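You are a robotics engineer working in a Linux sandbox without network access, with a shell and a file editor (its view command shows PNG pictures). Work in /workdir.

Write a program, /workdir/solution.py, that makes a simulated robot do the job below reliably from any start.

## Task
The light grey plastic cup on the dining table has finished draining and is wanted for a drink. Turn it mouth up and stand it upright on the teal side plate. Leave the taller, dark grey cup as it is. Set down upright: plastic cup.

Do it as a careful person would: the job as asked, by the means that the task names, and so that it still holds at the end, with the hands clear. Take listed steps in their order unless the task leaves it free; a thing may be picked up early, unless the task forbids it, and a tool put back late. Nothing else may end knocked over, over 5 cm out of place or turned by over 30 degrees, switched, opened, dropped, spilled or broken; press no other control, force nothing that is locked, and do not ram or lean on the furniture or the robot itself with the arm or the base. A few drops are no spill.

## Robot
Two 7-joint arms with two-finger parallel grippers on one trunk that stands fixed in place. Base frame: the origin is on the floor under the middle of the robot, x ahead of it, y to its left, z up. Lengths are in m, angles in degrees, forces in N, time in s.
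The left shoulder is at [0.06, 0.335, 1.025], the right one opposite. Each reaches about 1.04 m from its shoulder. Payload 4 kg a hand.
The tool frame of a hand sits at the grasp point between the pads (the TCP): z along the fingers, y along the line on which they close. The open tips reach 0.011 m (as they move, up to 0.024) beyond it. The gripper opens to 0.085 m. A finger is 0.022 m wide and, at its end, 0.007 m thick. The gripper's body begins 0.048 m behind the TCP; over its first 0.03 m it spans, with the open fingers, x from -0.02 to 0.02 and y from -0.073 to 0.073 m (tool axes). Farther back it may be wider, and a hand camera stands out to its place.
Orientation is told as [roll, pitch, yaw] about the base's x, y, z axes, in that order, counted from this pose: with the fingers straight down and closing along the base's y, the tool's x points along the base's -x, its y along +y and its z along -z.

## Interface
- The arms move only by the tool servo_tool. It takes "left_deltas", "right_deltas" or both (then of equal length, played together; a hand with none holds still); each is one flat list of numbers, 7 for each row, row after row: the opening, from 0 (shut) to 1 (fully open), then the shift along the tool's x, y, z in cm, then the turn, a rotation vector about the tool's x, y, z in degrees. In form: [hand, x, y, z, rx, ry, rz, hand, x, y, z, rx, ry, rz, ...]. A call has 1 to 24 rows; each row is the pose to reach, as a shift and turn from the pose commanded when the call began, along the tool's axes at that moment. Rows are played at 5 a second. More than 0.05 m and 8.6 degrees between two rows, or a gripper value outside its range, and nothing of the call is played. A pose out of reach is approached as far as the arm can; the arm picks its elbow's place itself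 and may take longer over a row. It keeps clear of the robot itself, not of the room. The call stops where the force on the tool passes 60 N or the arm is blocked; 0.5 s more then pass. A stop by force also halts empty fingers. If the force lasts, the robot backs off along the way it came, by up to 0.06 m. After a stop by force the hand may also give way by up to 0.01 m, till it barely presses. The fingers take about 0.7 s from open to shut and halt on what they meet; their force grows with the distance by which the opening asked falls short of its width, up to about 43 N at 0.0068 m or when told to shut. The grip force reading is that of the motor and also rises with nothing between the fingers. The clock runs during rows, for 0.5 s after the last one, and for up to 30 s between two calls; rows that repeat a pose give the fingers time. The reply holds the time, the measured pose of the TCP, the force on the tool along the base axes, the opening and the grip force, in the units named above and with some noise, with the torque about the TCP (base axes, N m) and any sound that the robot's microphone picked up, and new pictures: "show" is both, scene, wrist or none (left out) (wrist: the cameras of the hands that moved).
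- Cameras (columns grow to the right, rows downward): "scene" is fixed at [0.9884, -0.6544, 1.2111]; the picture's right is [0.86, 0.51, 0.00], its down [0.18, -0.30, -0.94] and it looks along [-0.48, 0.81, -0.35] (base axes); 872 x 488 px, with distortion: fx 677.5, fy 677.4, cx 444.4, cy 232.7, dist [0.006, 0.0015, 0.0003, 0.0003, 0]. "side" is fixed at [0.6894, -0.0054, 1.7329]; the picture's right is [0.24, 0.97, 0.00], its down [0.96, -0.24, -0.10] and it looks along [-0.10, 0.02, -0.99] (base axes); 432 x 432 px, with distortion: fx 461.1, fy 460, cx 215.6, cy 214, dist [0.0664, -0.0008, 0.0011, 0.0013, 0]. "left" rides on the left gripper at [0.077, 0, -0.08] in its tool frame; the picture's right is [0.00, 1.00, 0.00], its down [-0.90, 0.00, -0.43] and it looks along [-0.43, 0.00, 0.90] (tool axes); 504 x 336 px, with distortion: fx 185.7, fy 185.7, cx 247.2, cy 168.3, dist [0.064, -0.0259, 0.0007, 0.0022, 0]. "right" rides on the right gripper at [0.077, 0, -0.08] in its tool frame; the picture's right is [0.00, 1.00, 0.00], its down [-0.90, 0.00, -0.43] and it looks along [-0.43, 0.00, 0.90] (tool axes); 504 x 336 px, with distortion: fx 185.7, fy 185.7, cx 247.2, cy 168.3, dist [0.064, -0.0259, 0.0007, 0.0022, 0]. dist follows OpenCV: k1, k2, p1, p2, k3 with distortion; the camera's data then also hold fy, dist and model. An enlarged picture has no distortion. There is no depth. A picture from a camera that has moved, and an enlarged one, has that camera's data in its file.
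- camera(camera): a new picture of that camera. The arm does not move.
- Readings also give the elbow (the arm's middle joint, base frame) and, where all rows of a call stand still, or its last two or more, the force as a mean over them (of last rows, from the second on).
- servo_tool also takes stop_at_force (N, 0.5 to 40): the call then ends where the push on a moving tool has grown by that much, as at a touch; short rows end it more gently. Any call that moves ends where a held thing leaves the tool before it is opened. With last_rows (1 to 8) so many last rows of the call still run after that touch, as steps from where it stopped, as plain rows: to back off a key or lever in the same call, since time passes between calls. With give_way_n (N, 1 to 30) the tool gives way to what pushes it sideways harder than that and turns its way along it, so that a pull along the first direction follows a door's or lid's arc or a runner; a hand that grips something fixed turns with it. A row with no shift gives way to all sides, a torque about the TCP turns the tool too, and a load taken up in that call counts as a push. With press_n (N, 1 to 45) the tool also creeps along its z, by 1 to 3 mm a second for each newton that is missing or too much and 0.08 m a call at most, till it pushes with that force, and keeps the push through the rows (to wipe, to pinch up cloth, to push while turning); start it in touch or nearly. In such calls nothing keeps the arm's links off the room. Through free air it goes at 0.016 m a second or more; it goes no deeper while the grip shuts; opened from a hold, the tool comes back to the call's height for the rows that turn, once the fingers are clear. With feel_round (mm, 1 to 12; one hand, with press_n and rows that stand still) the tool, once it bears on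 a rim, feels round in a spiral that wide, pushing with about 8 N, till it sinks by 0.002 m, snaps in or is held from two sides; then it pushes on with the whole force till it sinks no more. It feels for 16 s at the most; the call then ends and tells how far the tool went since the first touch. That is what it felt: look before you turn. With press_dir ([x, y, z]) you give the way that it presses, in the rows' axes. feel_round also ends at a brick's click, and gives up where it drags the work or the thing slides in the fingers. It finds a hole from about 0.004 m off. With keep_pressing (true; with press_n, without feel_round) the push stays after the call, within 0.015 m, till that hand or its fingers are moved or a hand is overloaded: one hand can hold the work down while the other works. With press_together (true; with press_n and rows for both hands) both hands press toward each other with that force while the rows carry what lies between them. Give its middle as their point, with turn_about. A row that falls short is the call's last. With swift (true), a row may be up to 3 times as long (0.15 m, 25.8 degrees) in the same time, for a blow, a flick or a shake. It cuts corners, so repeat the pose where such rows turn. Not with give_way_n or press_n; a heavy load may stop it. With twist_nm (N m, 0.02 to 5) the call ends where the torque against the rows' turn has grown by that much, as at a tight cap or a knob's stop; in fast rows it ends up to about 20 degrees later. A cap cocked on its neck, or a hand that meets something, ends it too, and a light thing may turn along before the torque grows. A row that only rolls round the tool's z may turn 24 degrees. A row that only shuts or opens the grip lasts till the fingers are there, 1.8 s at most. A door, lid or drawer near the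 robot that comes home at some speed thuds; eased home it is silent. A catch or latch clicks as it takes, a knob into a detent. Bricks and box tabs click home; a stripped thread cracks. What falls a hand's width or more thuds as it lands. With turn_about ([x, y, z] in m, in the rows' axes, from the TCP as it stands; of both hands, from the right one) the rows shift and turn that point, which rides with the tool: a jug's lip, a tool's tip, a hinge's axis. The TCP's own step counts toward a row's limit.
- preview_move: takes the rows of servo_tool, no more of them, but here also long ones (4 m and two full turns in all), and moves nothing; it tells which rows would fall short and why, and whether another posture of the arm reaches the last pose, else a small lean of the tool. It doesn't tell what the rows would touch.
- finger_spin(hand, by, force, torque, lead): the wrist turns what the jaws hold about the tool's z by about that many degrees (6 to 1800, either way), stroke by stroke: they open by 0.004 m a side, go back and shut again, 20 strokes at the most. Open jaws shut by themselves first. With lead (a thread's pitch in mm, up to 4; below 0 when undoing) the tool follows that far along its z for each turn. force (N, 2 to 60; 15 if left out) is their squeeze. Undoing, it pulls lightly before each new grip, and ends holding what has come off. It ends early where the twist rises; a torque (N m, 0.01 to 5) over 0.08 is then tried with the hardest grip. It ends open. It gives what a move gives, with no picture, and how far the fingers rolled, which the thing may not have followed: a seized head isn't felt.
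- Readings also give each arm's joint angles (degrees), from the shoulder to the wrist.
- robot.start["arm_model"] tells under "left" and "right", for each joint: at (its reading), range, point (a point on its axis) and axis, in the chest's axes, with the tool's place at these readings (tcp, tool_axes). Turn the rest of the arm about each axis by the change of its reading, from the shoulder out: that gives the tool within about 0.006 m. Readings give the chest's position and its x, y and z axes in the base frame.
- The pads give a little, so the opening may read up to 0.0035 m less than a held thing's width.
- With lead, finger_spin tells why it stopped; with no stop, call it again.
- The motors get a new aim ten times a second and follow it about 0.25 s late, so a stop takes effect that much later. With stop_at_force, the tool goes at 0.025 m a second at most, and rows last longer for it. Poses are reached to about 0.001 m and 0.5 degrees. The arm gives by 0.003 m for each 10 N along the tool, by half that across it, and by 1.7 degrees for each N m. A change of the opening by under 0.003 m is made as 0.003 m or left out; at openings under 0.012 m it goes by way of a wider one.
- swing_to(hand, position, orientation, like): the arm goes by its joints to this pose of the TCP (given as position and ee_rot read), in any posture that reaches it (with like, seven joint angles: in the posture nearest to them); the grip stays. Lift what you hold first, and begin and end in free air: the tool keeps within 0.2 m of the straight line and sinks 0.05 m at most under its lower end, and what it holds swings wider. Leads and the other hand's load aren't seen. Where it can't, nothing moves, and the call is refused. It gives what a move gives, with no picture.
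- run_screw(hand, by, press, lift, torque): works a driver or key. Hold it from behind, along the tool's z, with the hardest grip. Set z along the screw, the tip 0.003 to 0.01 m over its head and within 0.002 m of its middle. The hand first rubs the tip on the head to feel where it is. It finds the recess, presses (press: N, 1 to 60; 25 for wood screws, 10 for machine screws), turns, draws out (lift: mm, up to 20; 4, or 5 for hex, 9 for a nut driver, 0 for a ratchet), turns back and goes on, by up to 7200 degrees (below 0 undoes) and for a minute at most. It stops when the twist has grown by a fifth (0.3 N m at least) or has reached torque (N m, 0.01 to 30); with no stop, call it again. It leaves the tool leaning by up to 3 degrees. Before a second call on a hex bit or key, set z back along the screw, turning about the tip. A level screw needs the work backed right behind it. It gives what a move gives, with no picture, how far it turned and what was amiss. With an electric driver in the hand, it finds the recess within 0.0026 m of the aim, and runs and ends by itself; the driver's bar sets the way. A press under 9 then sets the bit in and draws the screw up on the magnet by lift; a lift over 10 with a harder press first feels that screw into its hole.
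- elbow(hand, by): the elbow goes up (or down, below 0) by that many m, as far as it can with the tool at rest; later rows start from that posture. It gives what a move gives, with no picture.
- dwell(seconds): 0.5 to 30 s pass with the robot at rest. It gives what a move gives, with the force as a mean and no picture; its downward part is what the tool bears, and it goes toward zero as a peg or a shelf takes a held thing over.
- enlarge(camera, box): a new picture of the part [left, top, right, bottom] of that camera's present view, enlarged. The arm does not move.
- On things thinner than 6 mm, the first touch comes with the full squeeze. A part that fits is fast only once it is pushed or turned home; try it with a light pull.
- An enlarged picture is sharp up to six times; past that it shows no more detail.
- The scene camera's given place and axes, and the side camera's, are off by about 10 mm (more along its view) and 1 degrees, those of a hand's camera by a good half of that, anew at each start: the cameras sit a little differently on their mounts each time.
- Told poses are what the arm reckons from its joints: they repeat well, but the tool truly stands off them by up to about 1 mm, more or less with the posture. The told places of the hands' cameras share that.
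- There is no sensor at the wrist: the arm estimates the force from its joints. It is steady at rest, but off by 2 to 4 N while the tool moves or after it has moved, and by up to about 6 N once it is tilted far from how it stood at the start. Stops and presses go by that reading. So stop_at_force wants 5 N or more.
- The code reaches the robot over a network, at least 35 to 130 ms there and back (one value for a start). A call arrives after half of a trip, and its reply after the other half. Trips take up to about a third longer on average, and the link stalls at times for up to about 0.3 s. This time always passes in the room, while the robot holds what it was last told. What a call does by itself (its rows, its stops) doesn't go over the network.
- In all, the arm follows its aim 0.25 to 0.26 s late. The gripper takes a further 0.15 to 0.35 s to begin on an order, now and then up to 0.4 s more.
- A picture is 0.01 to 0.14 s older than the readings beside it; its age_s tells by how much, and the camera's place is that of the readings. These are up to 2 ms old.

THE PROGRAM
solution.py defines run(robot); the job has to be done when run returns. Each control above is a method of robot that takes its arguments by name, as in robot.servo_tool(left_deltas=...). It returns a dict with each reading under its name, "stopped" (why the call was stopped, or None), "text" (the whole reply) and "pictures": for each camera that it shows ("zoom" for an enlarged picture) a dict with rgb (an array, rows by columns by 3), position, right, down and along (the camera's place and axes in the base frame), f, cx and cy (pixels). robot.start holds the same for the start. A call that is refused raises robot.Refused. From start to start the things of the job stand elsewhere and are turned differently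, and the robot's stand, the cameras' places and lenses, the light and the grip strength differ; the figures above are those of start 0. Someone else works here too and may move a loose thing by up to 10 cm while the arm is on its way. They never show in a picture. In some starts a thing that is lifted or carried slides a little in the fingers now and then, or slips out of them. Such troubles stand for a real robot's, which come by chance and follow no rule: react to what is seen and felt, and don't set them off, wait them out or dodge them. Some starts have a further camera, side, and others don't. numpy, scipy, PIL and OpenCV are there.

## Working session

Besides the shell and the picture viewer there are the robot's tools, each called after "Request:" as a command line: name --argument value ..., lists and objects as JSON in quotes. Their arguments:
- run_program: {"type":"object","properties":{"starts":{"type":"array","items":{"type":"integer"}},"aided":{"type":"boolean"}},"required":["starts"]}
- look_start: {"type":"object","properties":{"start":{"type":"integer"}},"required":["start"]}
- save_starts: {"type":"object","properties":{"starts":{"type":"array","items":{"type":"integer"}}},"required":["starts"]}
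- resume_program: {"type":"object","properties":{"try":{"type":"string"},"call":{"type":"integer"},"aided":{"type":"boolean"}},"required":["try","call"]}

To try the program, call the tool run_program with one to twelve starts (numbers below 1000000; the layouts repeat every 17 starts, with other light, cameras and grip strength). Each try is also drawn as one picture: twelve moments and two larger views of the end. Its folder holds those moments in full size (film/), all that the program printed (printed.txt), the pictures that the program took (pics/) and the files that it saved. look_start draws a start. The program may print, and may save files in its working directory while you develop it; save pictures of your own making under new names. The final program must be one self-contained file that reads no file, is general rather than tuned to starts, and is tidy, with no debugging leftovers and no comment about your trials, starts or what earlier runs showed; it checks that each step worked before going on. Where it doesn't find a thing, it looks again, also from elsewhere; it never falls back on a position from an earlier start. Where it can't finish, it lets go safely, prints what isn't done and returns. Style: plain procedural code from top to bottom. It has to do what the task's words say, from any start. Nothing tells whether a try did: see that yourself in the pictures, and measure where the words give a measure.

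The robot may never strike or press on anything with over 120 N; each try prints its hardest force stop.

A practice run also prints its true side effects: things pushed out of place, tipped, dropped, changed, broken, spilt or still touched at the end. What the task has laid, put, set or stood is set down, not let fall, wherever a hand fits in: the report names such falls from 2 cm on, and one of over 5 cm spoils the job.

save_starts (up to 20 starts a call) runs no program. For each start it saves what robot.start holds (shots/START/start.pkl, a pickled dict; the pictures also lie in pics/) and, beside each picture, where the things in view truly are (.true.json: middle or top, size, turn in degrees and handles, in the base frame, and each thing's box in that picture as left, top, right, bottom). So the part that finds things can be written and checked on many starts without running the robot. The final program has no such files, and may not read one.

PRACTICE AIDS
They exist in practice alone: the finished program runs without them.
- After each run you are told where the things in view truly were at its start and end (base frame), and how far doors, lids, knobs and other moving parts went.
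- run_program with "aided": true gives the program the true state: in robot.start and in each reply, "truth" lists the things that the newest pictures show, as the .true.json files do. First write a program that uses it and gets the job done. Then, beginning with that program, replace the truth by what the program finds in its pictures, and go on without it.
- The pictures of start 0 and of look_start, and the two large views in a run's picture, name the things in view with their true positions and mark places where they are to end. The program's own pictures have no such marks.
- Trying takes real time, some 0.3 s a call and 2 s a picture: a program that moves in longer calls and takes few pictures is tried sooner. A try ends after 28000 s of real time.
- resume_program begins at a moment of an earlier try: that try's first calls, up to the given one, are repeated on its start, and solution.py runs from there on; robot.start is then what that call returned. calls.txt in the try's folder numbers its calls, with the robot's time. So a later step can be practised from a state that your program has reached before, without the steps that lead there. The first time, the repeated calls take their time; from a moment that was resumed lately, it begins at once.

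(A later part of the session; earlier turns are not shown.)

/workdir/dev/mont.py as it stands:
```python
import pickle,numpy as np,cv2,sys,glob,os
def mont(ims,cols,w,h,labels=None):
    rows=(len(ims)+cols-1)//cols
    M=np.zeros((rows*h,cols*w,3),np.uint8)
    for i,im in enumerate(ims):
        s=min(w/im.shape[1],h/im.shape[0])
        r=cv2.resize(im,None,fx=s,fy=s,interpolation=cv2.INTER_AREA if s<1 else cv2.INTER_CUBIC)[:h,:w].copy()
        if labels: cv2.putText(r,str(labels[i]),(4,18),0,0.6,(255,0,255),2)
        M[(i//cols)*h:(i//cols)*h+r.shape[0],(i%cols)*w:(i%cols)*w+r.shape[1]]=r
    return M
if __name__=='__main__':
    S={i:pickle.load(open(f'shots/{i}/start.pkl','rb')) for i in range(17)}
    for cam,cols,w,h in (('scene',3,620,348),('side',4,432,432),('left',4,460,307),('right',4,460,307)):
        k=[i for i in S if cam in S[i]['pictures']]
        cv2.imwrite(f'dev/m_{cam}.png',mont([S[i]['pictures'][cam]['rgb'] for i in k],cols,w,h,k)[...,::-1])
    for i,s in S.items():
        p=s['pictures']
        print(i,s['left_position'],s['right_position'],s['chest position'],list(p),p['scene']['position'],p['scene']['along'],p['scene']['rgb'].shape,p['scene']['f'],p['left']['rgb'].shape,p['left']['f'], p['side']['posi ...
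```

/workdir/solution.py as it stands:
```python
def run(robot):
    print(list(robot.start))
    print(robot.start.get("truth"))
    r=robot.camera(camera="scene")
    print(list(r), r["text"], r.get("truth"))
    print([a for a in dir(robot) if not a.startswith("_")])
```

```bash
cd /workdir; cat > dev/geo.py <<'E'
import pickle,numpy as np,cv2
def load(i): return pickle.load(open(f'/workdir/shots/{i}/start.pkl','rb'))
def K(p): return np.array([[p['f'],0,p['cx']],[0,p.get('fy',p['f']),p['cy']],[0,0,1.]])
def Rm(p): return np.array([p['right'],p['down'],p['along']],float)
def ray(p,uv):
    n=cv2.undistortPoints(np.array(uv,float).reshape(-1,1,2),K(p),np.array(p.get('dist',np.zeros(5)),float)).reshape(-1,2)
    d=np.c_[n,np.ones(len(n))]@Rm(p)
    return d/np.linalg.norm(d,axis=1,keepdims=True)
def proj(p,X):
    c=(np.atleast_2d(X)-p['position'])@Rm(p).T
    return cv2.projectPoints(c,np.zeros(3),np.zeros(3),K(p),np.array(p.get('dist',np.zeros(5)),float))[0].reshape(-1,2)
def tri(obs):
    A=np.zeros((3,3));b=np.zeros(3)
    for p,uv in obs:
        d=ray(p,uv)[0];M=np.eye(3)-np.outer(d,d);A+=M;b+=M@p['position']
    X=np.linalg.solve(A,b)
    return X.round(4),[(proj(p,X)[0]-uv).round(1) for p,uv in obs]
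def atz(p,uv,z):
    d=ray(p,uv);return p['position']+d*((z-p['position'][2])/d[:,2])[:,None]
E
cd dev; python3 -c "
from geo import *
P=load(0)['pictures']
print('cup top',tri([(P['scene'],(547,377)),(P['side'],(155,327)),(P['right'],(312,293))]))
print('plate',tri([(P['scene'],(612,365)),(P['side'],(254,297)),(P['left'],(207,237))]))
print('dark',tri([(P['scene'],(452,280)),(P['side'],(184,231)),(P['right'],(397,243))]))
print('blue',tri([(P['scene'],(404,327)),(P['side'],(202,179)),(P['right'],(402,151)),(P['left'],(178,157))]))
print('clay',tri([(P['scene'],(668,283)),(P['side'],(346,287)),(P['left'],(264,256))]))
for z in (0.74,0.75,0.76):
  print(z,atz(P['side'],[(218,115),(255,110),(432,222),(60,432),(125,312),(224,350),(224,400),(210,297),(298,297)],z).round(3))
print(atz(P['scene'],[(510,377),(585,377)],0.86))
"

```

```text
cup top (array([ 0.7845, -0.1413,  0.8652]), [array([-7.6,  1.7]), array([1.4, 3. ]), array([1.4, 0.9])])
plate (array([0.7841, 0.0619, 0.7662]), [array([-10.3,   5.4]), array([4.4, 1.1]), array([-0.7,  3. ])])
dark (array([ 0.6254, -0.0444,  0.8884]), [array([-6.3,  2.4]), array([2.5, 1.4]), array([1.7, 2.6])])
blue (array([0.5168, 0.0149, 0.7688]), [array([-4.7,  3.4]), array([3.1, 0.6]), array([ 2.6, -0.8]), array([-1.6,  1.8])])
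clay (array([0.8047, 0.2345, 0.8139]), [array([-8.5,  4.5]), array([3.1, 2.1]), array([0.4, 2.8])])
0.74 [[ 0.378  0.078  0.74 ]
 [ 0.387  0.16   0.74 ]
 [ 0.719  0.462  0.74 ]
 [ 0.945 -0.394  0.74 ]
 [ 0.746 -0.216  0.74 ]
 [ 0.872 -0.033  0.74 ]
 [ 0.968 -0.058  0.74 ]
 [ 0.76  -0.035  0.74 ]
 [ 0.804  0.145  0.74 ]]
0.75 [[ 0.381  0.077  0.75 ]
 [ 0.39   0.158  0.75 ]
 [ 0.719  0.457  0.75 ]
 [ 0.942 -0.39   0.75 ]
 [ 0.745 -0.214  0.75 ]
 [ 0.87  -0.033  0.75 ]
 [ 0.965 -0.057  0.75 ]
 [ 0.759 -0.035  0.75 ]
 [ 0.803  0.144  0.75 ]]
0.76 [[ 0.384  0.076  0.76 ]
 [ 0.393  0.157  0.76 ]
 [ 0.718  0.452  0.76 ]
 [ 0.939 -0.386  0.76 ]
 [ 0.745 -0.212  0.76 ]
 [ 0.869 -0.033  0.76 ]
 [ 0.963 -0.057  0.76 ]
 [ 0.758 -0.035  0.76 ]
 [ 0.802  0.142  0.76 ]]
[[ 0.7563109  -0.14509966  0.86      ]
 [ 0.81733485 -0.10850625  0.86      ]]
```

```bash
cd /workdir; cat > dev/base.py <<'E'
import numpy as np, cv2, pickle
from scipy.spatial.transform import Rotation as Rot
DOWN=np.diag([-1.,1,-1])
def pose(r,h):
    return np.array(r[h+"_position"],float), Rot.from_euler("xyz",r[h+"_ee_rot"],degrees=True).as_matrix()@DOWN
def aim(heading,tilt,roll=0):
    """tool pointing `tilt` from straight down toward heading; roll 0: camera on the near side"""
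    return Rot.from_euler("ZY",[heading,-tilt],degrees=True).as_matrix()@DOWN@Rot.from_euler("z",roll,degrees=True).as_matrix()
ST={}
def move(robot,h,p,R,op=1.0,step=0.03,turn=7,hold=1,**kw):
    while True:
        p0,R0=pose(ST,h)
        d=R0.T@(np.array(p)-p0); w=Rot.from_matrix(R0.T@R).as_rotvec(degrees=True)
        n=int(max(1,np.ceil(np.linalg.norm(d)/step),np.ceil(np.linalg.norm(w)/turn)))
        m=min(n,24-hold)
        rows=[[op,*(d*100*k/n),*(w*k/n)] for k in range(1,m+1)]
        rows+=[rows[-1]]*hold
        r=robot.servo_tool(**{h+"_deltas":[float(x) for row in rows for x in row]},**kw)
        ST.update(r)
        if m==n or r["stopped"]: return r
E
cat dev/base.py > solution.py; cat >> solution.py <<'E'
def run(robot):
    ST.update(robot.start)
    out=[]
    for h,p,R in [("right",(0.62,-0.16,1.08),aim(0,15)),("right",(0.68,-0.25,1.0),aim(30,25)),("right",(0.70,-0.28,0.95),aim(50,45)),("right",(0.70,-0.28,1.0),aim(50,45,-90)),
      ("right",(0.70,-0.26,0.98),aim(50,45,-179)),("right",(0.72,-0.22,0.92),aim(50,55,-179)),("right",(0.6,-0.3,1.08),aim(30,35,-179)),
      ("left",(0.62,0.1,1.08),aim(0,15)),("left",(0.68,0.15,1.0),aim(-30,25)),("left",(0.70,0.15,1.0),aim(-40,45,-90)),("left",(0.70,0.15,1.0),aim(-40,45,-179))]:
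        r=move(robot,h,p,R,hold=2)
        print(r["text"])
        c=robot.camera(camera=h)
        out.append((h,r,c["pictures"][h]))
    for cam,box in (("scene",[470,330,630,488]),("scene",[0,0,300,250])):
        z=robot.enlarge(camera=cam,box=box)
        print(z["text"],{k:(v if k!="rgb" else v.shape) for k,v in z["pictures"]["zoom"].items()})
        out.append((cam,None,z["pictures"]["zoom"]))
    z=robot.enlarge(camera="left",box=[120,100,380,336])
    print(z["text"],{k:(v if k!="rgb" else v.shape) for k,v in z["pictures"]["zoom"].items()})
    pickle.dump(out,open("views.pkl","wb"))
E
```

```text
(no output)
```

Request:
run_program --starts '[0]'

```text
start 0: the program ran to its end; ended at 31 s after 26 calls; force stops 0; side effects: none; picture: runs/004_start0/film.png
truly, at the start (base frame, m): 
truly, at the end (base frame, m): 
4, -1.8, -2.5]
left_mean force: [-0.34, -1.76, -2.46]
left_torque: [0.06, -0.22, 0.23]
left_gripper_width: 0.0853
left_finger_force: 0.1
left_joint angles: [-22.1, 37.3, -43.6, 91.6, 4.4, 19.8, 120.8]
left_elbow: [0.2911, 0.4308, 1.362]
right_position: [0.5991, -0.2998, 1.0805]
right_ee_rot: [-0.5, 35.0, -151.3]
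right_ft_force: [-0.7, 1.6, 0.9]
right_mean force: [-0.67, 1.63, 0.99]
right_torque: [-0.14, -0.1, -0.23]
right_gripper_width: 0.0853
right_finger_force: 0.1
right_joint angles: [-45.7, 71.1, -125.5, 95.0, 82.6, 90.9, -28.5]
right_elbow: [0.326, -0.6251, 1.1661]
left joints allow a turn about the tool's z of: [100.0, -350.0]
chest position: [-0.0001, 0.0, 1.025]
chest axes: [[1.0, 0.0, 0.0], [0.0, 1.0, 0.0], [0.0, 0.0, 1.0]]
clock: 30.2
left_position: [0.6995, 0.1495, 0.9995]
left_ee_rot: [-1.3, 45.1, 138.5]
left_ft_force: [-0.1, -2.1, -2.5]
left_mean force: [-0.16, -2.04, -2.27]
left_torque: [-0.05, -0.23, 0.28]
left_gripper_width: 0.0853
left_finger_force: 0.2
left_joint angles: [-11.7, 32.5, -25.4, 92.7, -29.5, 21.1, 59.8]
left_elbow: [0.2779, 0.3812, 1.381]
right_position: [0.5992, -0.2997, 1.0805]
right_ee_rot: [-0.5, 35.0, -151.3]
right_ft_force: [-0.4, 2.0, 1.1]
right_mean force: [-0.36, 1.97, 1.1]
right_torque: [-0.19, -0.01, -0.26]
right_gripper_width: 0.0853
right_finger_force: 0.0
right_joint angles: [-45.7, 71.1, -125.5, 95.0, 82.6, 90.8, -28.5]
right_elbow: [0.326, -0.6251, 1.1661]
left joints allow a turn about the tool's z of: [190.0, -260.0]
chest position: [-0.0001, 0.0, 1.025]
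chest axes: [[1.0, 0.0, 0.0], [0.0, 1.0, 0.0], [0.0, 0.0, 1.0]]
3.09 times; it has an f, cx and cy of its own {'position': array([ 0.9884, -0.6544,  1.2111]), 'right': array([0.8582, 0.5133, 0.    ]), 'down': array([ 0.1776, -0.297 , -0.9382]), 'along': array([-0.4816,  0.8052, -0.346 ]), 'f': 2091.7, 'cx': 110.2, 'cy': -300.2, 'age_s': 0.023, 'rgb': (487, 872, 3)}
1.95 times; it has an f, cx and cy of its own {'position': array([ 0.9884, -0.6544,  1.2111]), 'right': array([0.8582, 0.5133, 0.    ]), 'down': array([ 0.1776, -0.297 , -0.9382]), 'along': array([-0.4816,  0.8052, -0.346 ]), 'f': 1321.2, 'cx': 894.9, 'cy': 453.5, 'age_s': 0.037, 'rgb': (487, 872, 3)}
1.44 times; it has an f, cx and cy of its own {'position': array([0.6962, 0.1496, 1.1106]), 'right': array([-0.65  , -0.7598, -0.0156]), 'down': array([-0.7117,  0.6159, -0.3378]), 'along': array([ 0.2663, -0.2085, -0.9411]), 'f': 268.1, 'cx': 248.9, 'cy': 97.8, 'age_s': 0.043, 'rgb': (332, 504, 3)}
```

```bash
cd /workdir; ls runs/004_start0 runs/004_start0/pics . | head -70; grep -E "^clock|joint angles|allow|short|reach" runs/004_start0/printed.txt | head -50; cd dev; python3 -c "
from mont import *
import glob
f=glob.glob('/workdir/runs/004_start0/**/views.pkl',recursive=True)+glob.glob('/workdir/views.pkl')
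print(f)
V=pickle.load(open(f[0],'rb'))
cv2.imwrite('t.png',mont([v[2]['rgb'] for v in V[:11]],3,504,336,list(range(11)))[...,::-1])
cv2.imwrite('t2.png',mont([v[2]['rgb'] for v in V[11:]],2,872,488)[...,::-1])
"
```

```text
.:
dev
pics
runs
shots
solution.py
start0

runs/004_start0:
calls.txt
film
film.png
pics
printed.txt
solution.py
views.pkl

runs/004_start0/pics:
000_left.json
000_left.png
000_right.json
000_right.png
000_scene.json
000_scene.png
000_side.json
000_side.png
002_right.json
002_right.png
004_right.json
004_right.png
007_right.json
007_right.png
009_right.json
009_right.png
013_right.json
013_right.png
015_right.json
015_right.png
018_right.json
018_right.png
020_left.json
020_left.png
022_left.json
022_left.png
025_left.json
025_left.png
027_left.json
027_left.png
028_zoom.json
028_zoom.png
029_zoom.json
029_zoom.png
030_zoom.json
030_zoom.png
clock: 2.4
left_joint angles: [-5.0, 12.9, -34.2, 83.2, 7.2, 86.1, 151.0]
right_joint angles: [-10.8, 42.1, -69.0, 64.0, 49.8, 86.0, 133.7]
right joints allow a turn about the tool's z of: [340.0, -50.0]
clock: 4.4
left_joint angles: [-5.0, 12.9, -34.2, 83.2, 7.2, 86.1, 151.0]
right_joint angles: [-34.1, 53.3, -80.2, 78.9, 57.5, 64.0, 167.3]
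right joints allow a turn about the tool's z of: [360.0, -10.0]
clock: 6.2
left_joint angles: [-5.0, 12.9, -34.2, 83.2, 7.2, 86.1, 151.0]
right_joint angles: [-40.7, 84.3, -114.6, 86.1, 87.4, 76.8, 175.6]
right hand out of reach, approached as far as the arm can: row 4 (row 4: joint 7 at its end (1 is at the shoulder); short by 0.009 m and 4.0 degrees)
right joints allow a turn about the tool's z of: [360.0, 0.0]
clock: 7.0
left_joint angles: [-5.0, 12.9, -34.2, 83.2, 7.2, 86.1, 151.0]
right_joint angles: [-38.2, 88.4, -121.2, 86.3, 93.0, 83.3, 175.4]
right hand out of reach, approached as far as the arm can: row 1 (row 1: joint 7 at its end (1 is at the shoulder); short by 0.003 m and 7.0 degrees)
right joints allow a turn about the tool's z of: [350.0, 0.0]
clock: 14.2
left_joint angles: [-5.0, 12.9, -34.2, 83.2, 7.2, 86.1, 151.0]
right_joint angles: [-40.3, 89.8, -121.2, 85.5, 88.4, 76.4, 3.7]
right joints allow a turn about the tool's z of: [180.0, -170.0]
clock: 15.9
left_joint angles: [-5.0, 12.9, -34.2, 83.2, 7.2, 86.1, 151.0]
right_joint angles: [-40.2, 102.3, -119.0, 92.1, 98.4, 63.9, 3.6]
right joints allow a turn about the tool's z of: [180.0, -170.0]
clock: 18.5
left_joint angles: [-5.0, 12.9, -34.2, 83.2, 7.2, 86.1, 151.0]
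right_joint angles: [-45.7, 71.1, -125.6, 95.0, 82.6, 90.9, -28.5]
right joints allow a turn about the tool's z of: [220.0, -200.0]
clock: 21.1
left_joint angles: [11.2, 34.2, -29.7, 58.9, 25.2, 78.6, 142.6]
right_joint angles: [-45.7, 71.2, -125.6, 95.0, 82.6, 90.9, -28.5]
left joints allow a turn about the tool's z of: [40.0, -350.0]
clock: 23.2
left_joint angles: [-12.0, 39.3, -45.9, 75.9, 29.6, 51.1, 175.5]
right_joint angles: [-45.7, 71.1, -125.6, 95.0, 82.6, 90.9, -28.5]
left joints allow a turn about the tool's z of: [20.0, -360.0]
clock: 26.6
left_joint angles: [-22.1, 37.3, -43.6, 91.6, 4.4, 19.8, 120.8]
right_joint angles: [-45.7, 71.1, -125.5, 95.0, 82.6, 90.9, -28.5]
left joints allow a turn about the tool's z of: [100.0, -350.0]
clock: 30.2
left_joint angles: [-11.7, 32.5, -25.4, 92.7, -29.5, 21.1, 59.8]
right_joint angles: [-45.7, 71.1, -125.5, 95.0, 82.6, 90.8, -28.5]
left joints allow a turn about the tool's z of: [190.0, -260.0]
['/workdir/runs/004_start0/views.pkl']
```

View /workdir/dev/t.png

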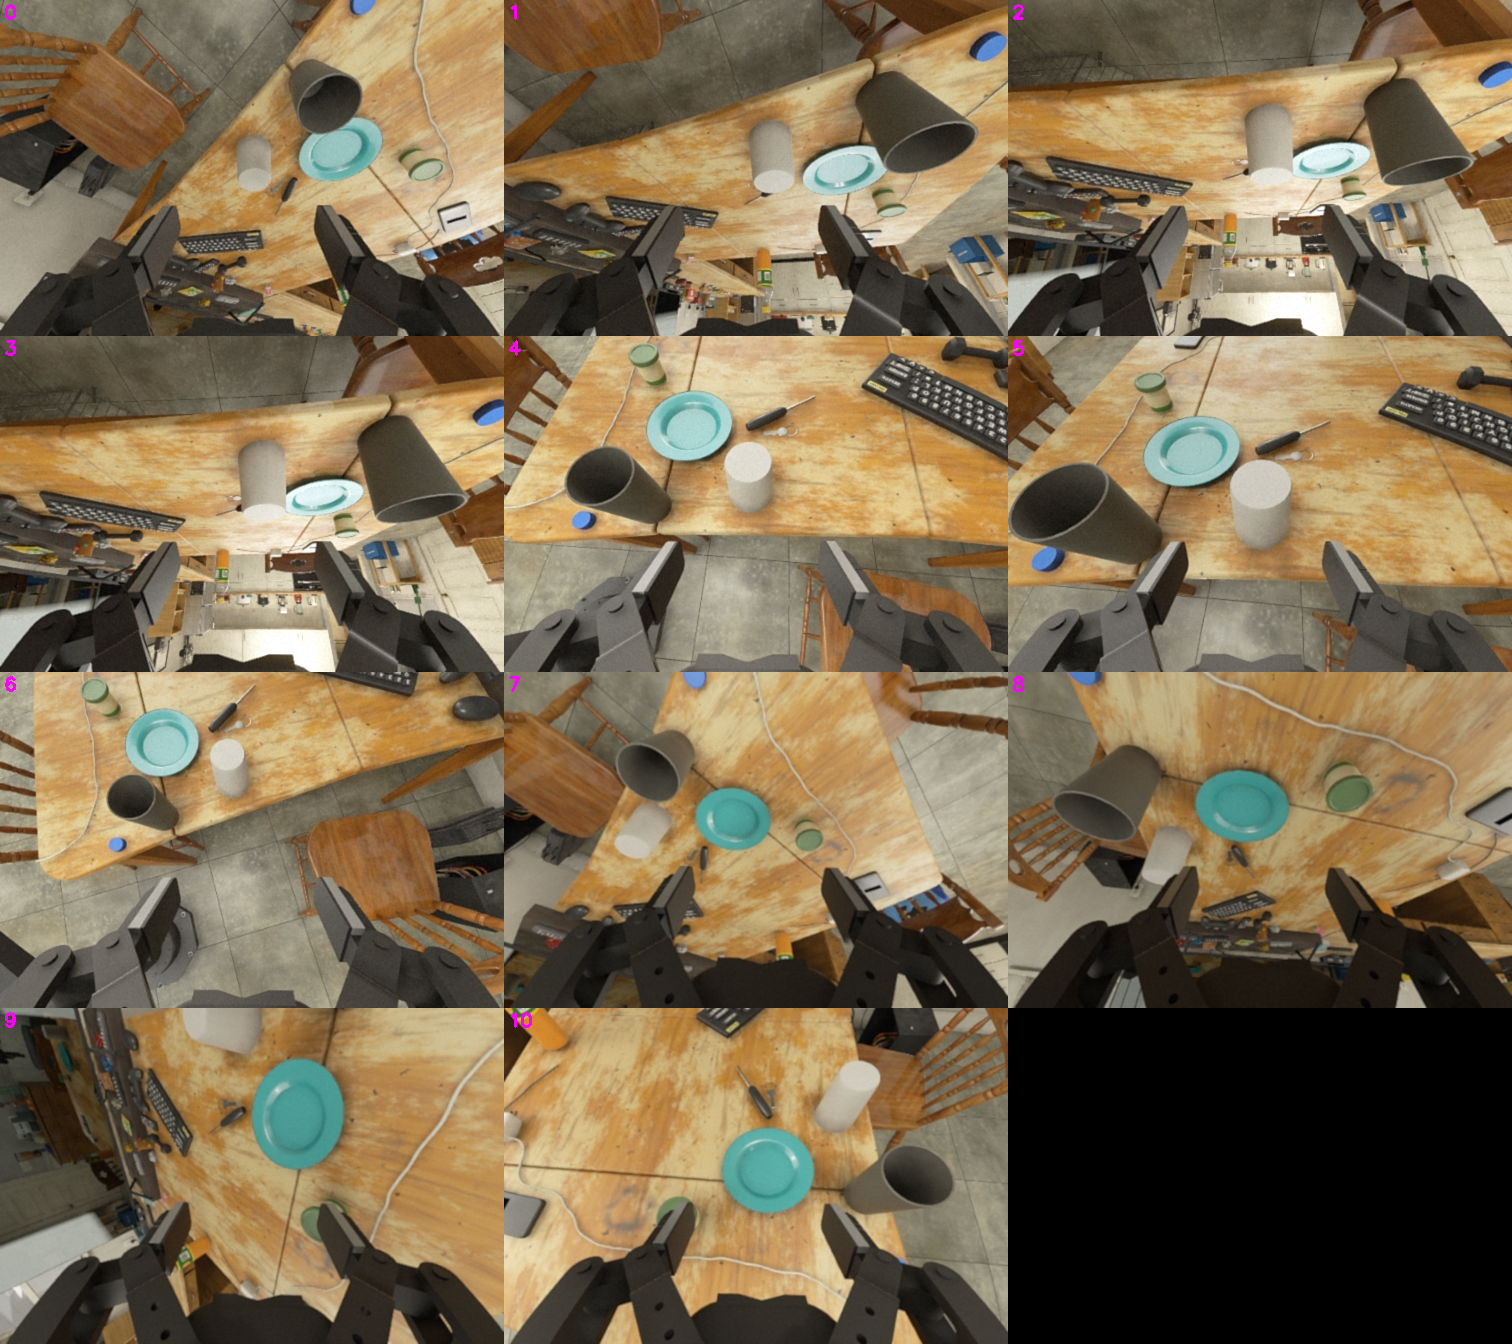

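View /workdir/dev/t2.png

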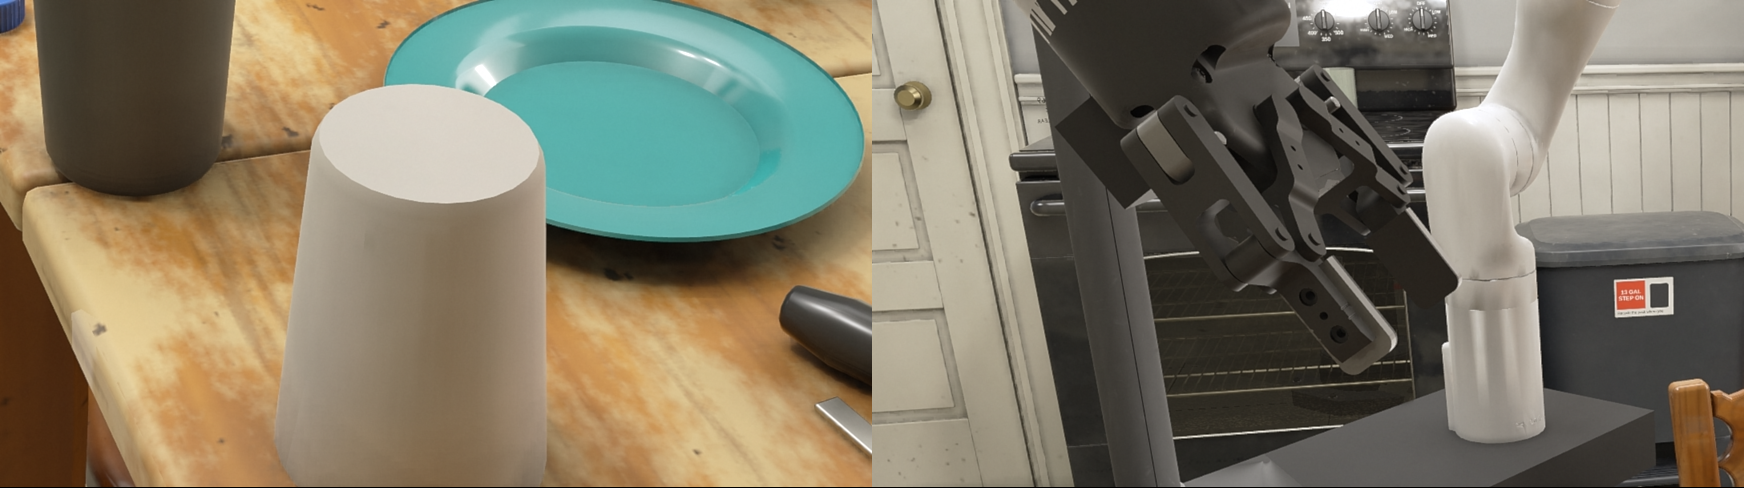

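```bash
cd /workdir/dev; cat > cal0.py <<'E'
from geo import *
from scipy.spatial.transform import Rotation as Rot
from scipy.optimize import least_squares
import time,itertools
DOWN=np.diag([-1.,1,-1])
V=pickle.load(open('/workdir/runs/004_start0/views.pkl','rb'))
S=load(0)['pictures']
views=[(h,p) for h,r,p in V[:11]]+[('scene',S['scene']),('side',S['side'])]
RES=0.002
xs=np.arange(0.45,1.15,RES);ys=np.arange(-0.4,0.4,RES)
def fproj(p,X):
    c=(X-p['position'])@Rm(p).T
    x,y=c[...,0]/c[...,2],c[...,1]/c[...,2];r=x*x+y*y
    k1,k2,p1,p2,k3=p.get('dist',np.zeros(5));g=1+k1*r+k2*r*r
    u=x*g+2*p1*x*y+p2*(r+2*x*x);v=y*g+p1*(r+2*y*y)+2*p2*x*y
    bad=(c[...,2]<0.01)|(r>3)
    return np.where(bad[...,None],-1e4,np.stack([u*p['f']+p['cx'],v*p.get('fy',p['f'])+p['cy']],-1))
def ortho(p,z):
    X=np.stack([*np.meshgrid(xs,ys,indexing='ij'),np.full((len(xs),len(ys)),z)],-1)
    uv=fproj(p,X).astype(np.float32)
    return cv2.remap(p['rgb'],uv[...,0],uv[...,1],cv2.INTER_LINEAR)
def fix(p,d):
    R=Rm(p);U,_,Vt=np.linalg.svd(R);R=U@Vt
    R2=Rot.from_rotvec(d[3:]).as_matrix()@R
    return dict(p,position=p['position']+d[:3]@R,right=R2[0],down=R2[1],along=R2[2])
names=['left','right','scene','side']
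D={n:np.zeros(6) for n in names};z=0.75
for it,search in enumerate((16,5,3)):
    cur=[fix(p,D[h]) for h,p in views]
    O=[ortho(p,z) for p in cur]
    F=[];Mk=[]
    for o in O:
        f=np.log(o.astype(np.float32)+8)
        hsv=cv2.cvtColor(o,cv2.COLOR_RGB2HSV)
        m=(hsv[...,0]>5)&(hsv[...,0]<35)&(hsv[...,1]>50)&(hsv[...,2]>60)
        g=f[...,2]
        g=cv2.GaussianBlur(g,(0,0),1.2)-cv2.GaussianBlur(g,(0,0),6)
        F.append(g);Mk.append(cv2.boxFilter(m.astype(np.float32),-1,(33,33)))
    obs=[];H=14
    for a,b in itertools.combinations(range(len(O)),2):
        for i in range(H+search,len(xs)-H-search,20):
            for j in range(H+search,len(ys)-H-search,20):
                if Mk[a][i,j]<0.95 or Mk[b][i,j]<0.9: continue
                c=cv2.matchTemplate(F[b][i-H-search:i+H+search+1,j-H-search:j+H+search+1],F[a][i-H:i+H+1,j-H:j+H+1],cv2.TM_CCOEFF_NORMED)
                u,v=np.unravel_index(c.argmax(),c.shape)
                if c.max()<0.75 or min(u,v)==0 or max(u,v)==2*search: continue
                du=(c[u-1,v]-c[u+1,v])/(2*(c[u-1,v]+c[u+1,v]-2*c[u,v]));dv=(c[u,v-1]-c[u,v+1])/(2*(c[u,v-1]+c[u,v+1]-2*c[u,v]))
                Pa=np.array([xs[i],ys[j],z]);Pb=Pa+RES*np.array([u+du-search,v+dv-search,0])
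                obs.append((a,b,Rm(cur[a])@(Pa-cur[a]['position']),Rm(cur[b])@(Pb-cur[b]['position'])))
    A=np.array([o[0] for o in obs]);B=np.array([o[1] for o in obs]);ca=np.array([o[2] for o in obs]);cb=np.array([o[3] for o in obs])
    def res(x):
        cur=[fix(p,x[6*names.index(h):][:6]) for h,p in views]
        Rs=np.array([Rm(p) for p in cur]);Ps=np.array([p['position'] for p in cur])
        def hit(I,c):
            d=np.einsum('ni,nij->nj',c,Rs[I]);return (Ps[I]+d*((x[24]-Ps[I,2])/d[:,2])[:,None])[:,:2]
        pr=x[:24]/np.tile([.006]*3+[.01]*3,4)
        return np.r_[((hit(A,ca)-hit(B,cb))/0.001).ravel(),pr]
    s=least_squares(res,np.r_[np.concatenate([D[n] for n in names]),z],loss='cauchy',x_scale=0.01)
    for k,n in enumerate(names): D[n]=s.x[6*k:6*k+6]
    z=s.x[24]
    print(len(obs),'med res mm',np.median(np.abs(s.fun[:-24])),z,np.bincount(np.r_[A,B]))
    for n in names: print(n,(D[n][:3]*1000).round(1),np.degrees(D[n][3:]).round(2))
cur=[fix(p,D[h]) for h,p in views]
pickle.dump((cur,z,D,fix(V[11][2],D['scene'])),open('cal0.pkl','wb'))
from mont import mont
cv2.imwrite('t.png',mont([ortho(p,z) for p in cur],5,400,350)[...,::-1])
E
time python3 cal0.py
```

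```text
3164 med res mm 0.5707233256562333 0.7592395178778125 [604 483 406 409 640 553 551 506 423 529 592 154 478]
left [-3.1  4.8 -9.7] [0.24 0.56 0.47]
right [ 2.8  0.3 -1.3] [ 0.04  0.85 -0.47]
scene [ 2.3 10.5  4.5] [-0.21  0.77  0.11]
side [ 7.1 -7.3 -0.4] [ 0.93  0.51 -0.03]
3789 med res mm 0.5700057079921494 0.7593392123716631 [689 558 466 459 743 673 633 639 531 646 700 295 546]
left [ -3.1   5.  -10. ] [0.22 0.57 0.48]
right [ 3.2  0.3 -1.5] [ 0.05  0.91 -0.48]
scene [-7.8  6.2 10.1] [0.21 0.09 0.34]
side [ 8.3 -6.7 -0.9] [ 0.89  0.58 -0.04]
3731 med res mm 0.5392283465381759 0.7593589308446672 [663 550 444 442 735 667 630 634 522 642 691 301 541]
left [ -3.   5. -10.] [0.21 0.57 0.48]
right [ 3.2  0.3 -1.4] [ 0.05  0.91 -0.48]
scene [-5.4  8.5 10.7] [0.1  0.21 0.4 ]
side [ 7.9 -6.7 -0.8] [ 0.89  0.55 -0.04]
real	0m6.595s
user	0m6.690s
sys	0m0.391s
```

View /workdir/dev/t.png

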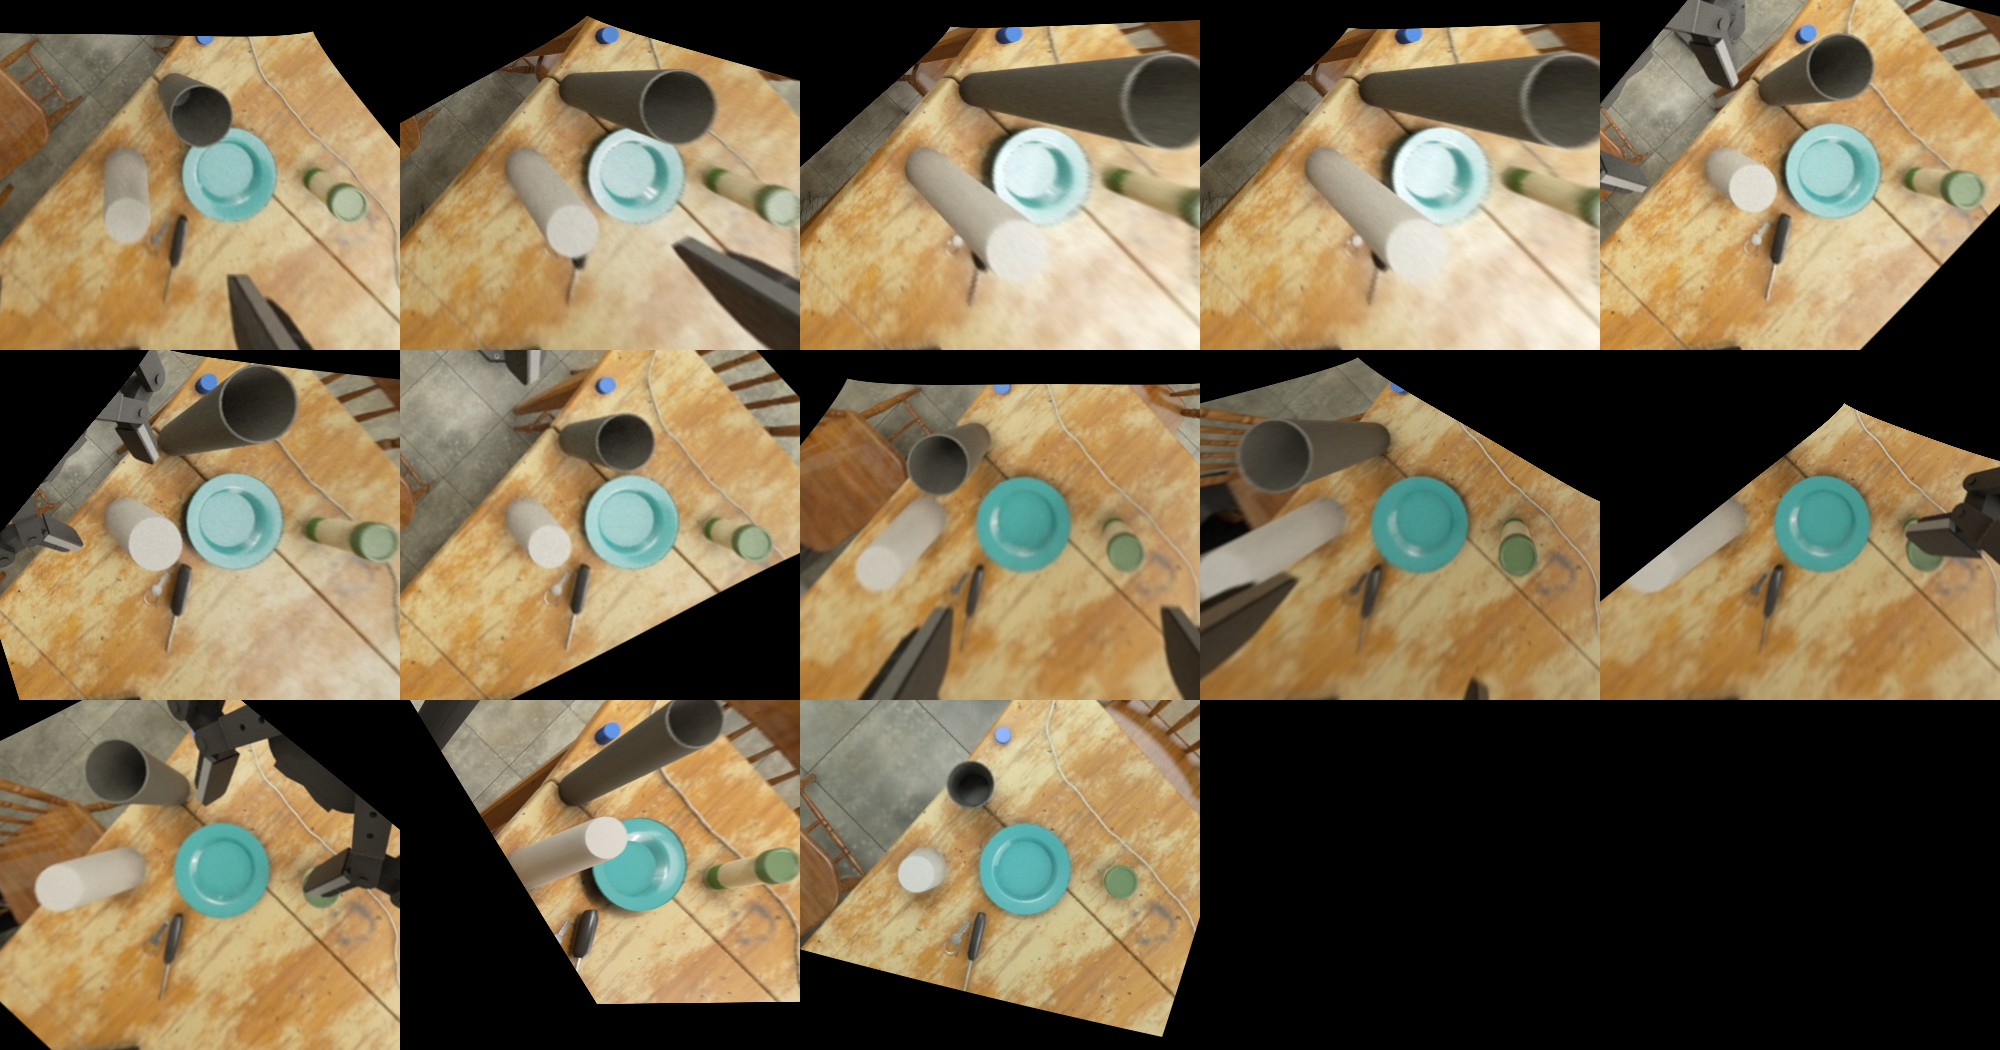

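```bash
cd /workdir/dev; cat > fit0.py <<'E'
from geo import *
from scipy.optimize import least_squares
from scipy.ndimage import map_coordinates
from mont import mont
cur,z,D,zoom=pickle.load(open('cal0.pkl','rb'))
cur=cur+[zoom]
def fproj(p,X):
    c=(X-p['position'])@Rm(p).T
    x,y=c[...,0]/c[...,2],c[...,1]/c[...,2];r=x*x+y*y
    k1,k2,p1,p2,k3=p.get('dist',np.zeros(5));g=1+k1*r+k2*r*r
    u=x*g+2*p1*x*y+p2*(r+2*x*x);v=y*g+p1*(r+2*y*y)+2*p2*x*y
    return np.stack([u*p['f']+p['cx'],v*p.get('fy',p['f'])+p['cy']],-1)
def surf(q,t,f):
    r=q[3]+(q[4]-q[3])*t
    return np.stack([q[0]+r*np.cos(f),q[1]+r*np.sin(f),q[2]+t*q[5]],-1)
def samples(p,q,flat=False):
    f=np.linspace(0,2*np.pi,60,endpoint=False)
    if flat: t=np.ones(60);ff=f;d=surf(q,t,f+.01)-surf(q,t,f)
    else:
        k=(q[4]-q[3])/q[5];e=p['position']-q[:3]
        side=lambda f:np.cos(f)*e[0]+np.sin(f)*e[1]-k*e[2]-q[3]>0
        s=side(f)
        c=(q[3]+k*e[2])/np.hypot(*e[:2])
        t=[np.zeros(s.sum()),np.ones((~s).sum())];ff=[f[s],f[~s]]
        d=[surf(q,a,b+.01)-surf(q,a,b) for a,b in zip(t,ff)]
        if abs(c)<1:
            for sg in (-1,1):
                tt=np.linspace(.1,.9,15);f0=np.full(15,np.arctan2(e[1],e[0])+sg*np.arccos(c))
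                t.append(tt);ff.append(f0);d.append(surf(q,tt+.01,f0)-surf(q,tt,f0))
        t,ff,d=np.concatenate(t),np.concatenate(ff),np.concatenate(d)
    X=surf(q,t,ff);uv=fproj(p,X);n=fproj(p,X+d)-uv;n=n[:,::-1]*[1,-1];n/=np.linalg.norm(n,axis=1)[:,None]
    n*=np.sign(((uv-uv.mean(0))*n).sum(1))[:,None]
    return t,ff,uv,n
def fit(q,free,flat=False):
    q=np.array(q)
    for L in (.012,.008,.004,.003,.003):
        obs=[]
        for p in cur:
            if 'lab' not in p: p['lab']=cv2.GaussianBlur(cv2.cvtColor(p['rgb'].astype(np.float32)/255,cv2.COLOR_RGB2Lab),(0,0),.7)*[.6,1,1]
            t,f,uv,n=samples(p,q,flat)
            sc=p['f']/((q[:3]-p['position'])@p['along'])
            s=np.arange(-max(2.5,L*sc),max(2.5,L*sc),.25)
            P=uv[:,None]+n[:,None]*s[:,None]
            g=lambda P:np.stack([map_coordinates(p['lab'][...,c],[P[...,1],P[...,0]],order=1,cval=np.nan) for c in range(3)],-1)
            G=np.linalg.norm(g(P+n[:,None])-g(P-n[:,None]),axis=-1)
            ok=np.isfinite(G).all(1);G=np.nan_to_num(G);k=G.argmax(1);ok&=(G.max(1)>5)&(k>0)&(k<len(s)-1)
            obs.append((p,t[ok],f[ok],(uv+n*s[k][:,None])[ok],n[ok],sc))
        def res(x):
            w=q.copy();w[free]=x
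            return np.concatenate([((fproj(p,surf(w,t,f))-e)*n).sum(1)/sc/.0007 for p,t,f,e,n,sc in obs])
        r=least_squares(res,q[free],loss='cauchy',x_scale=.01);q[free]=r.x
    print(q.round(4),np.median(np.abs(r.fun))*.7)
    ims=[]
    for p,t,f,e,n,sc in obs:
        uv=samples(p,q,flat)[2];c=uv.mean(0);k=240/(np.ptp(uv,axis=0).max()*1.3)
        im=cv2.warpAffine(p['rgb'],np.array([[k,0,120-k*c[0]],[0,k,120-k*c[1]]]),(240,240))
        for a in uv: cv2.circle(im,tuple(np.round((a-c)*k+120).astype(int)),1,(255,0,0),-1)
        ims.append(im)
    return ims
I=fit([.785,-.145,z,.041,.033,.105],[0,1,3,4,5])
I+=fit([.625,-.045,z,.03,.042,.13],[0,1,3,4,5])
I+=fit([.785,.06,z,.05,.088,.015],[0,1,4,5],True)
cv2.imwrite('t.png',mont(I,7,240,240)[...,::-1])
E
time python3 fit0.py
```

```text
[ 0.7857 -0.1502  0.7594  0.0422  0.0332  0.1075] 0.5986789976295577
[ 0.6281 -0.0521  0.7594  0.0329  0.0415  0.127 ] 0.7757619536214653
[0.7857 0.0481 0.7594 0.05   0.0903 0.018 ] 0.5908930133233965
real	0m1.568s
user	0m1.468s
sys	0m0.190s
```

View /workdir/dev/t.png

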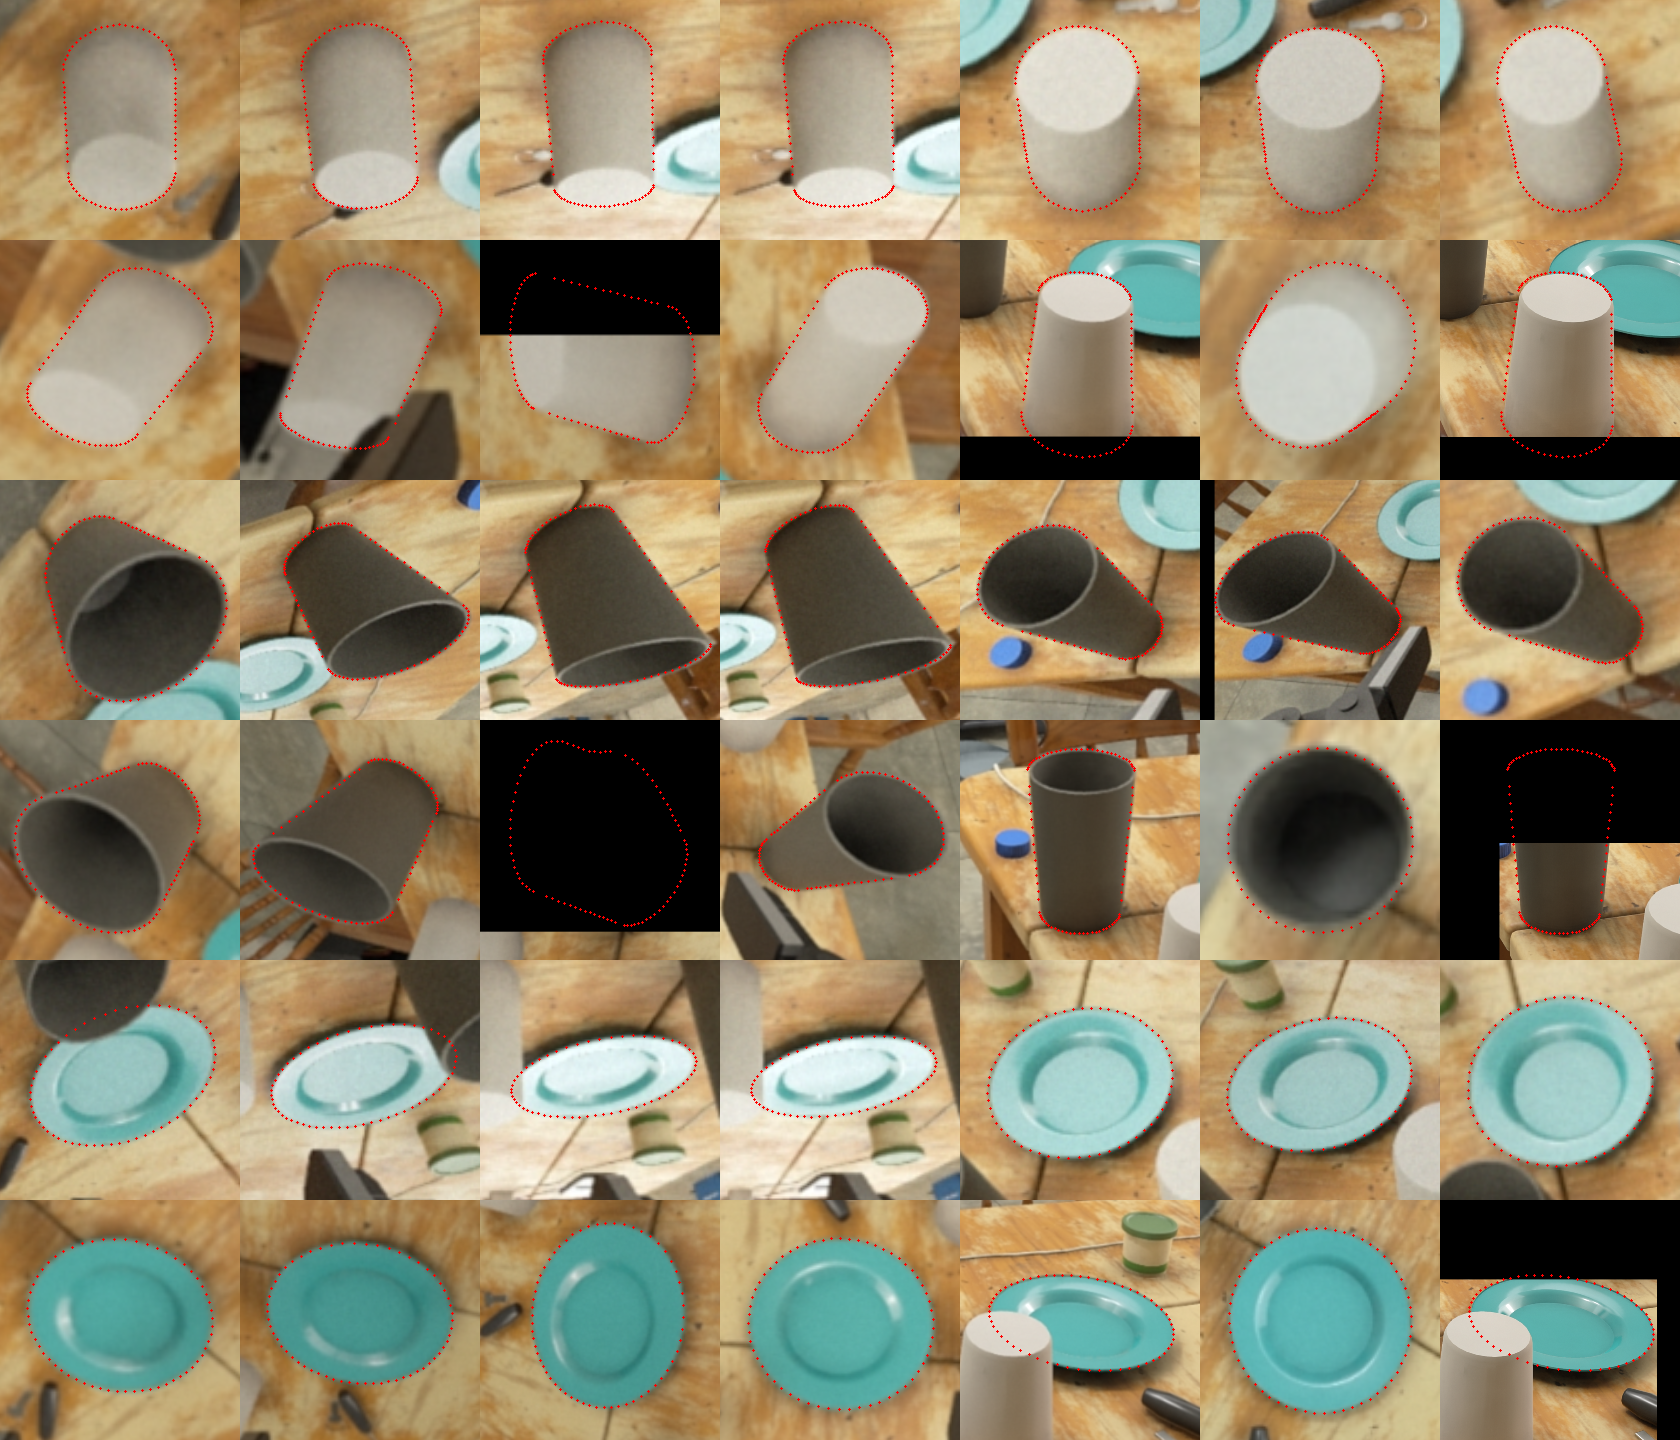

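```bash
cd /workdir; cat >> dev/base.py <<'E'
def move2(robot,goals,step=0.04,turn=8,hold=2,**kw):
    while True:
        P={}
        for h,(p,R,op) in goals.items():
            p0,R0=pose(ST,h)
            P[h]=(R0.T@(np.array(p)-p0),Rot.from_matrix(R0.T@R).as_rotvec(degrees=True),op)
        n=int(max(max(1,np.ceil(np.linalg.norm(d)/step),np.ceil(np.linalg.norm(w)/turn)) for d,w,op in P.values()))
        m=min(n,24-hold)
        a={h+"_deltas":[float(x) for k in list(range(1,m+1))+[m]*hold for x in [op,*(d*100*k/n),*(w*k/n)]] for h,(d,w,op) in P.items()}
        r=robot.servo_tool(**a,**kw)
        ST.update(r)
        if m==n or r["stopped"]: return r
E
cat dev/base.py > solution.py; cat >> solution.py <<'E'
def run(robot):
    ST.update(robot.start)
    out=[robot.start]
    P=np.array([0.78,0.04,0.77])
    for off,hd,tilt,roll in (((-0.22,0.17,0.33),5,5,0),((-0.12,0.2,0.31),20,28,-90),((-0.12,0.25,0.27),35,52,-180)):
        g={h:(P+np.array(off)*[1,s,1],aim(-s*hd,tilt,roll),1.0) for h,s in (("left",1),("right",-1))}
        r=move2(robot,g,show="wrist")
        out.append(r)
        print([l for l in r["text"].split("\n") if "reach" in l or "joint a" in l or "elbow" in l])
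    pickle.dump(out,open("views.pkl","wb"))
    print(robot.preview_move(right_deltas=[1,0,0,10,0,0,0, 1,0,0,60,0,0,0, 1,0,0,10,0,0,170]))
    print(robot.preview_move(right_deltas=[1,0,0,5,0,0,0]))
E
```

```text
(no output)
```

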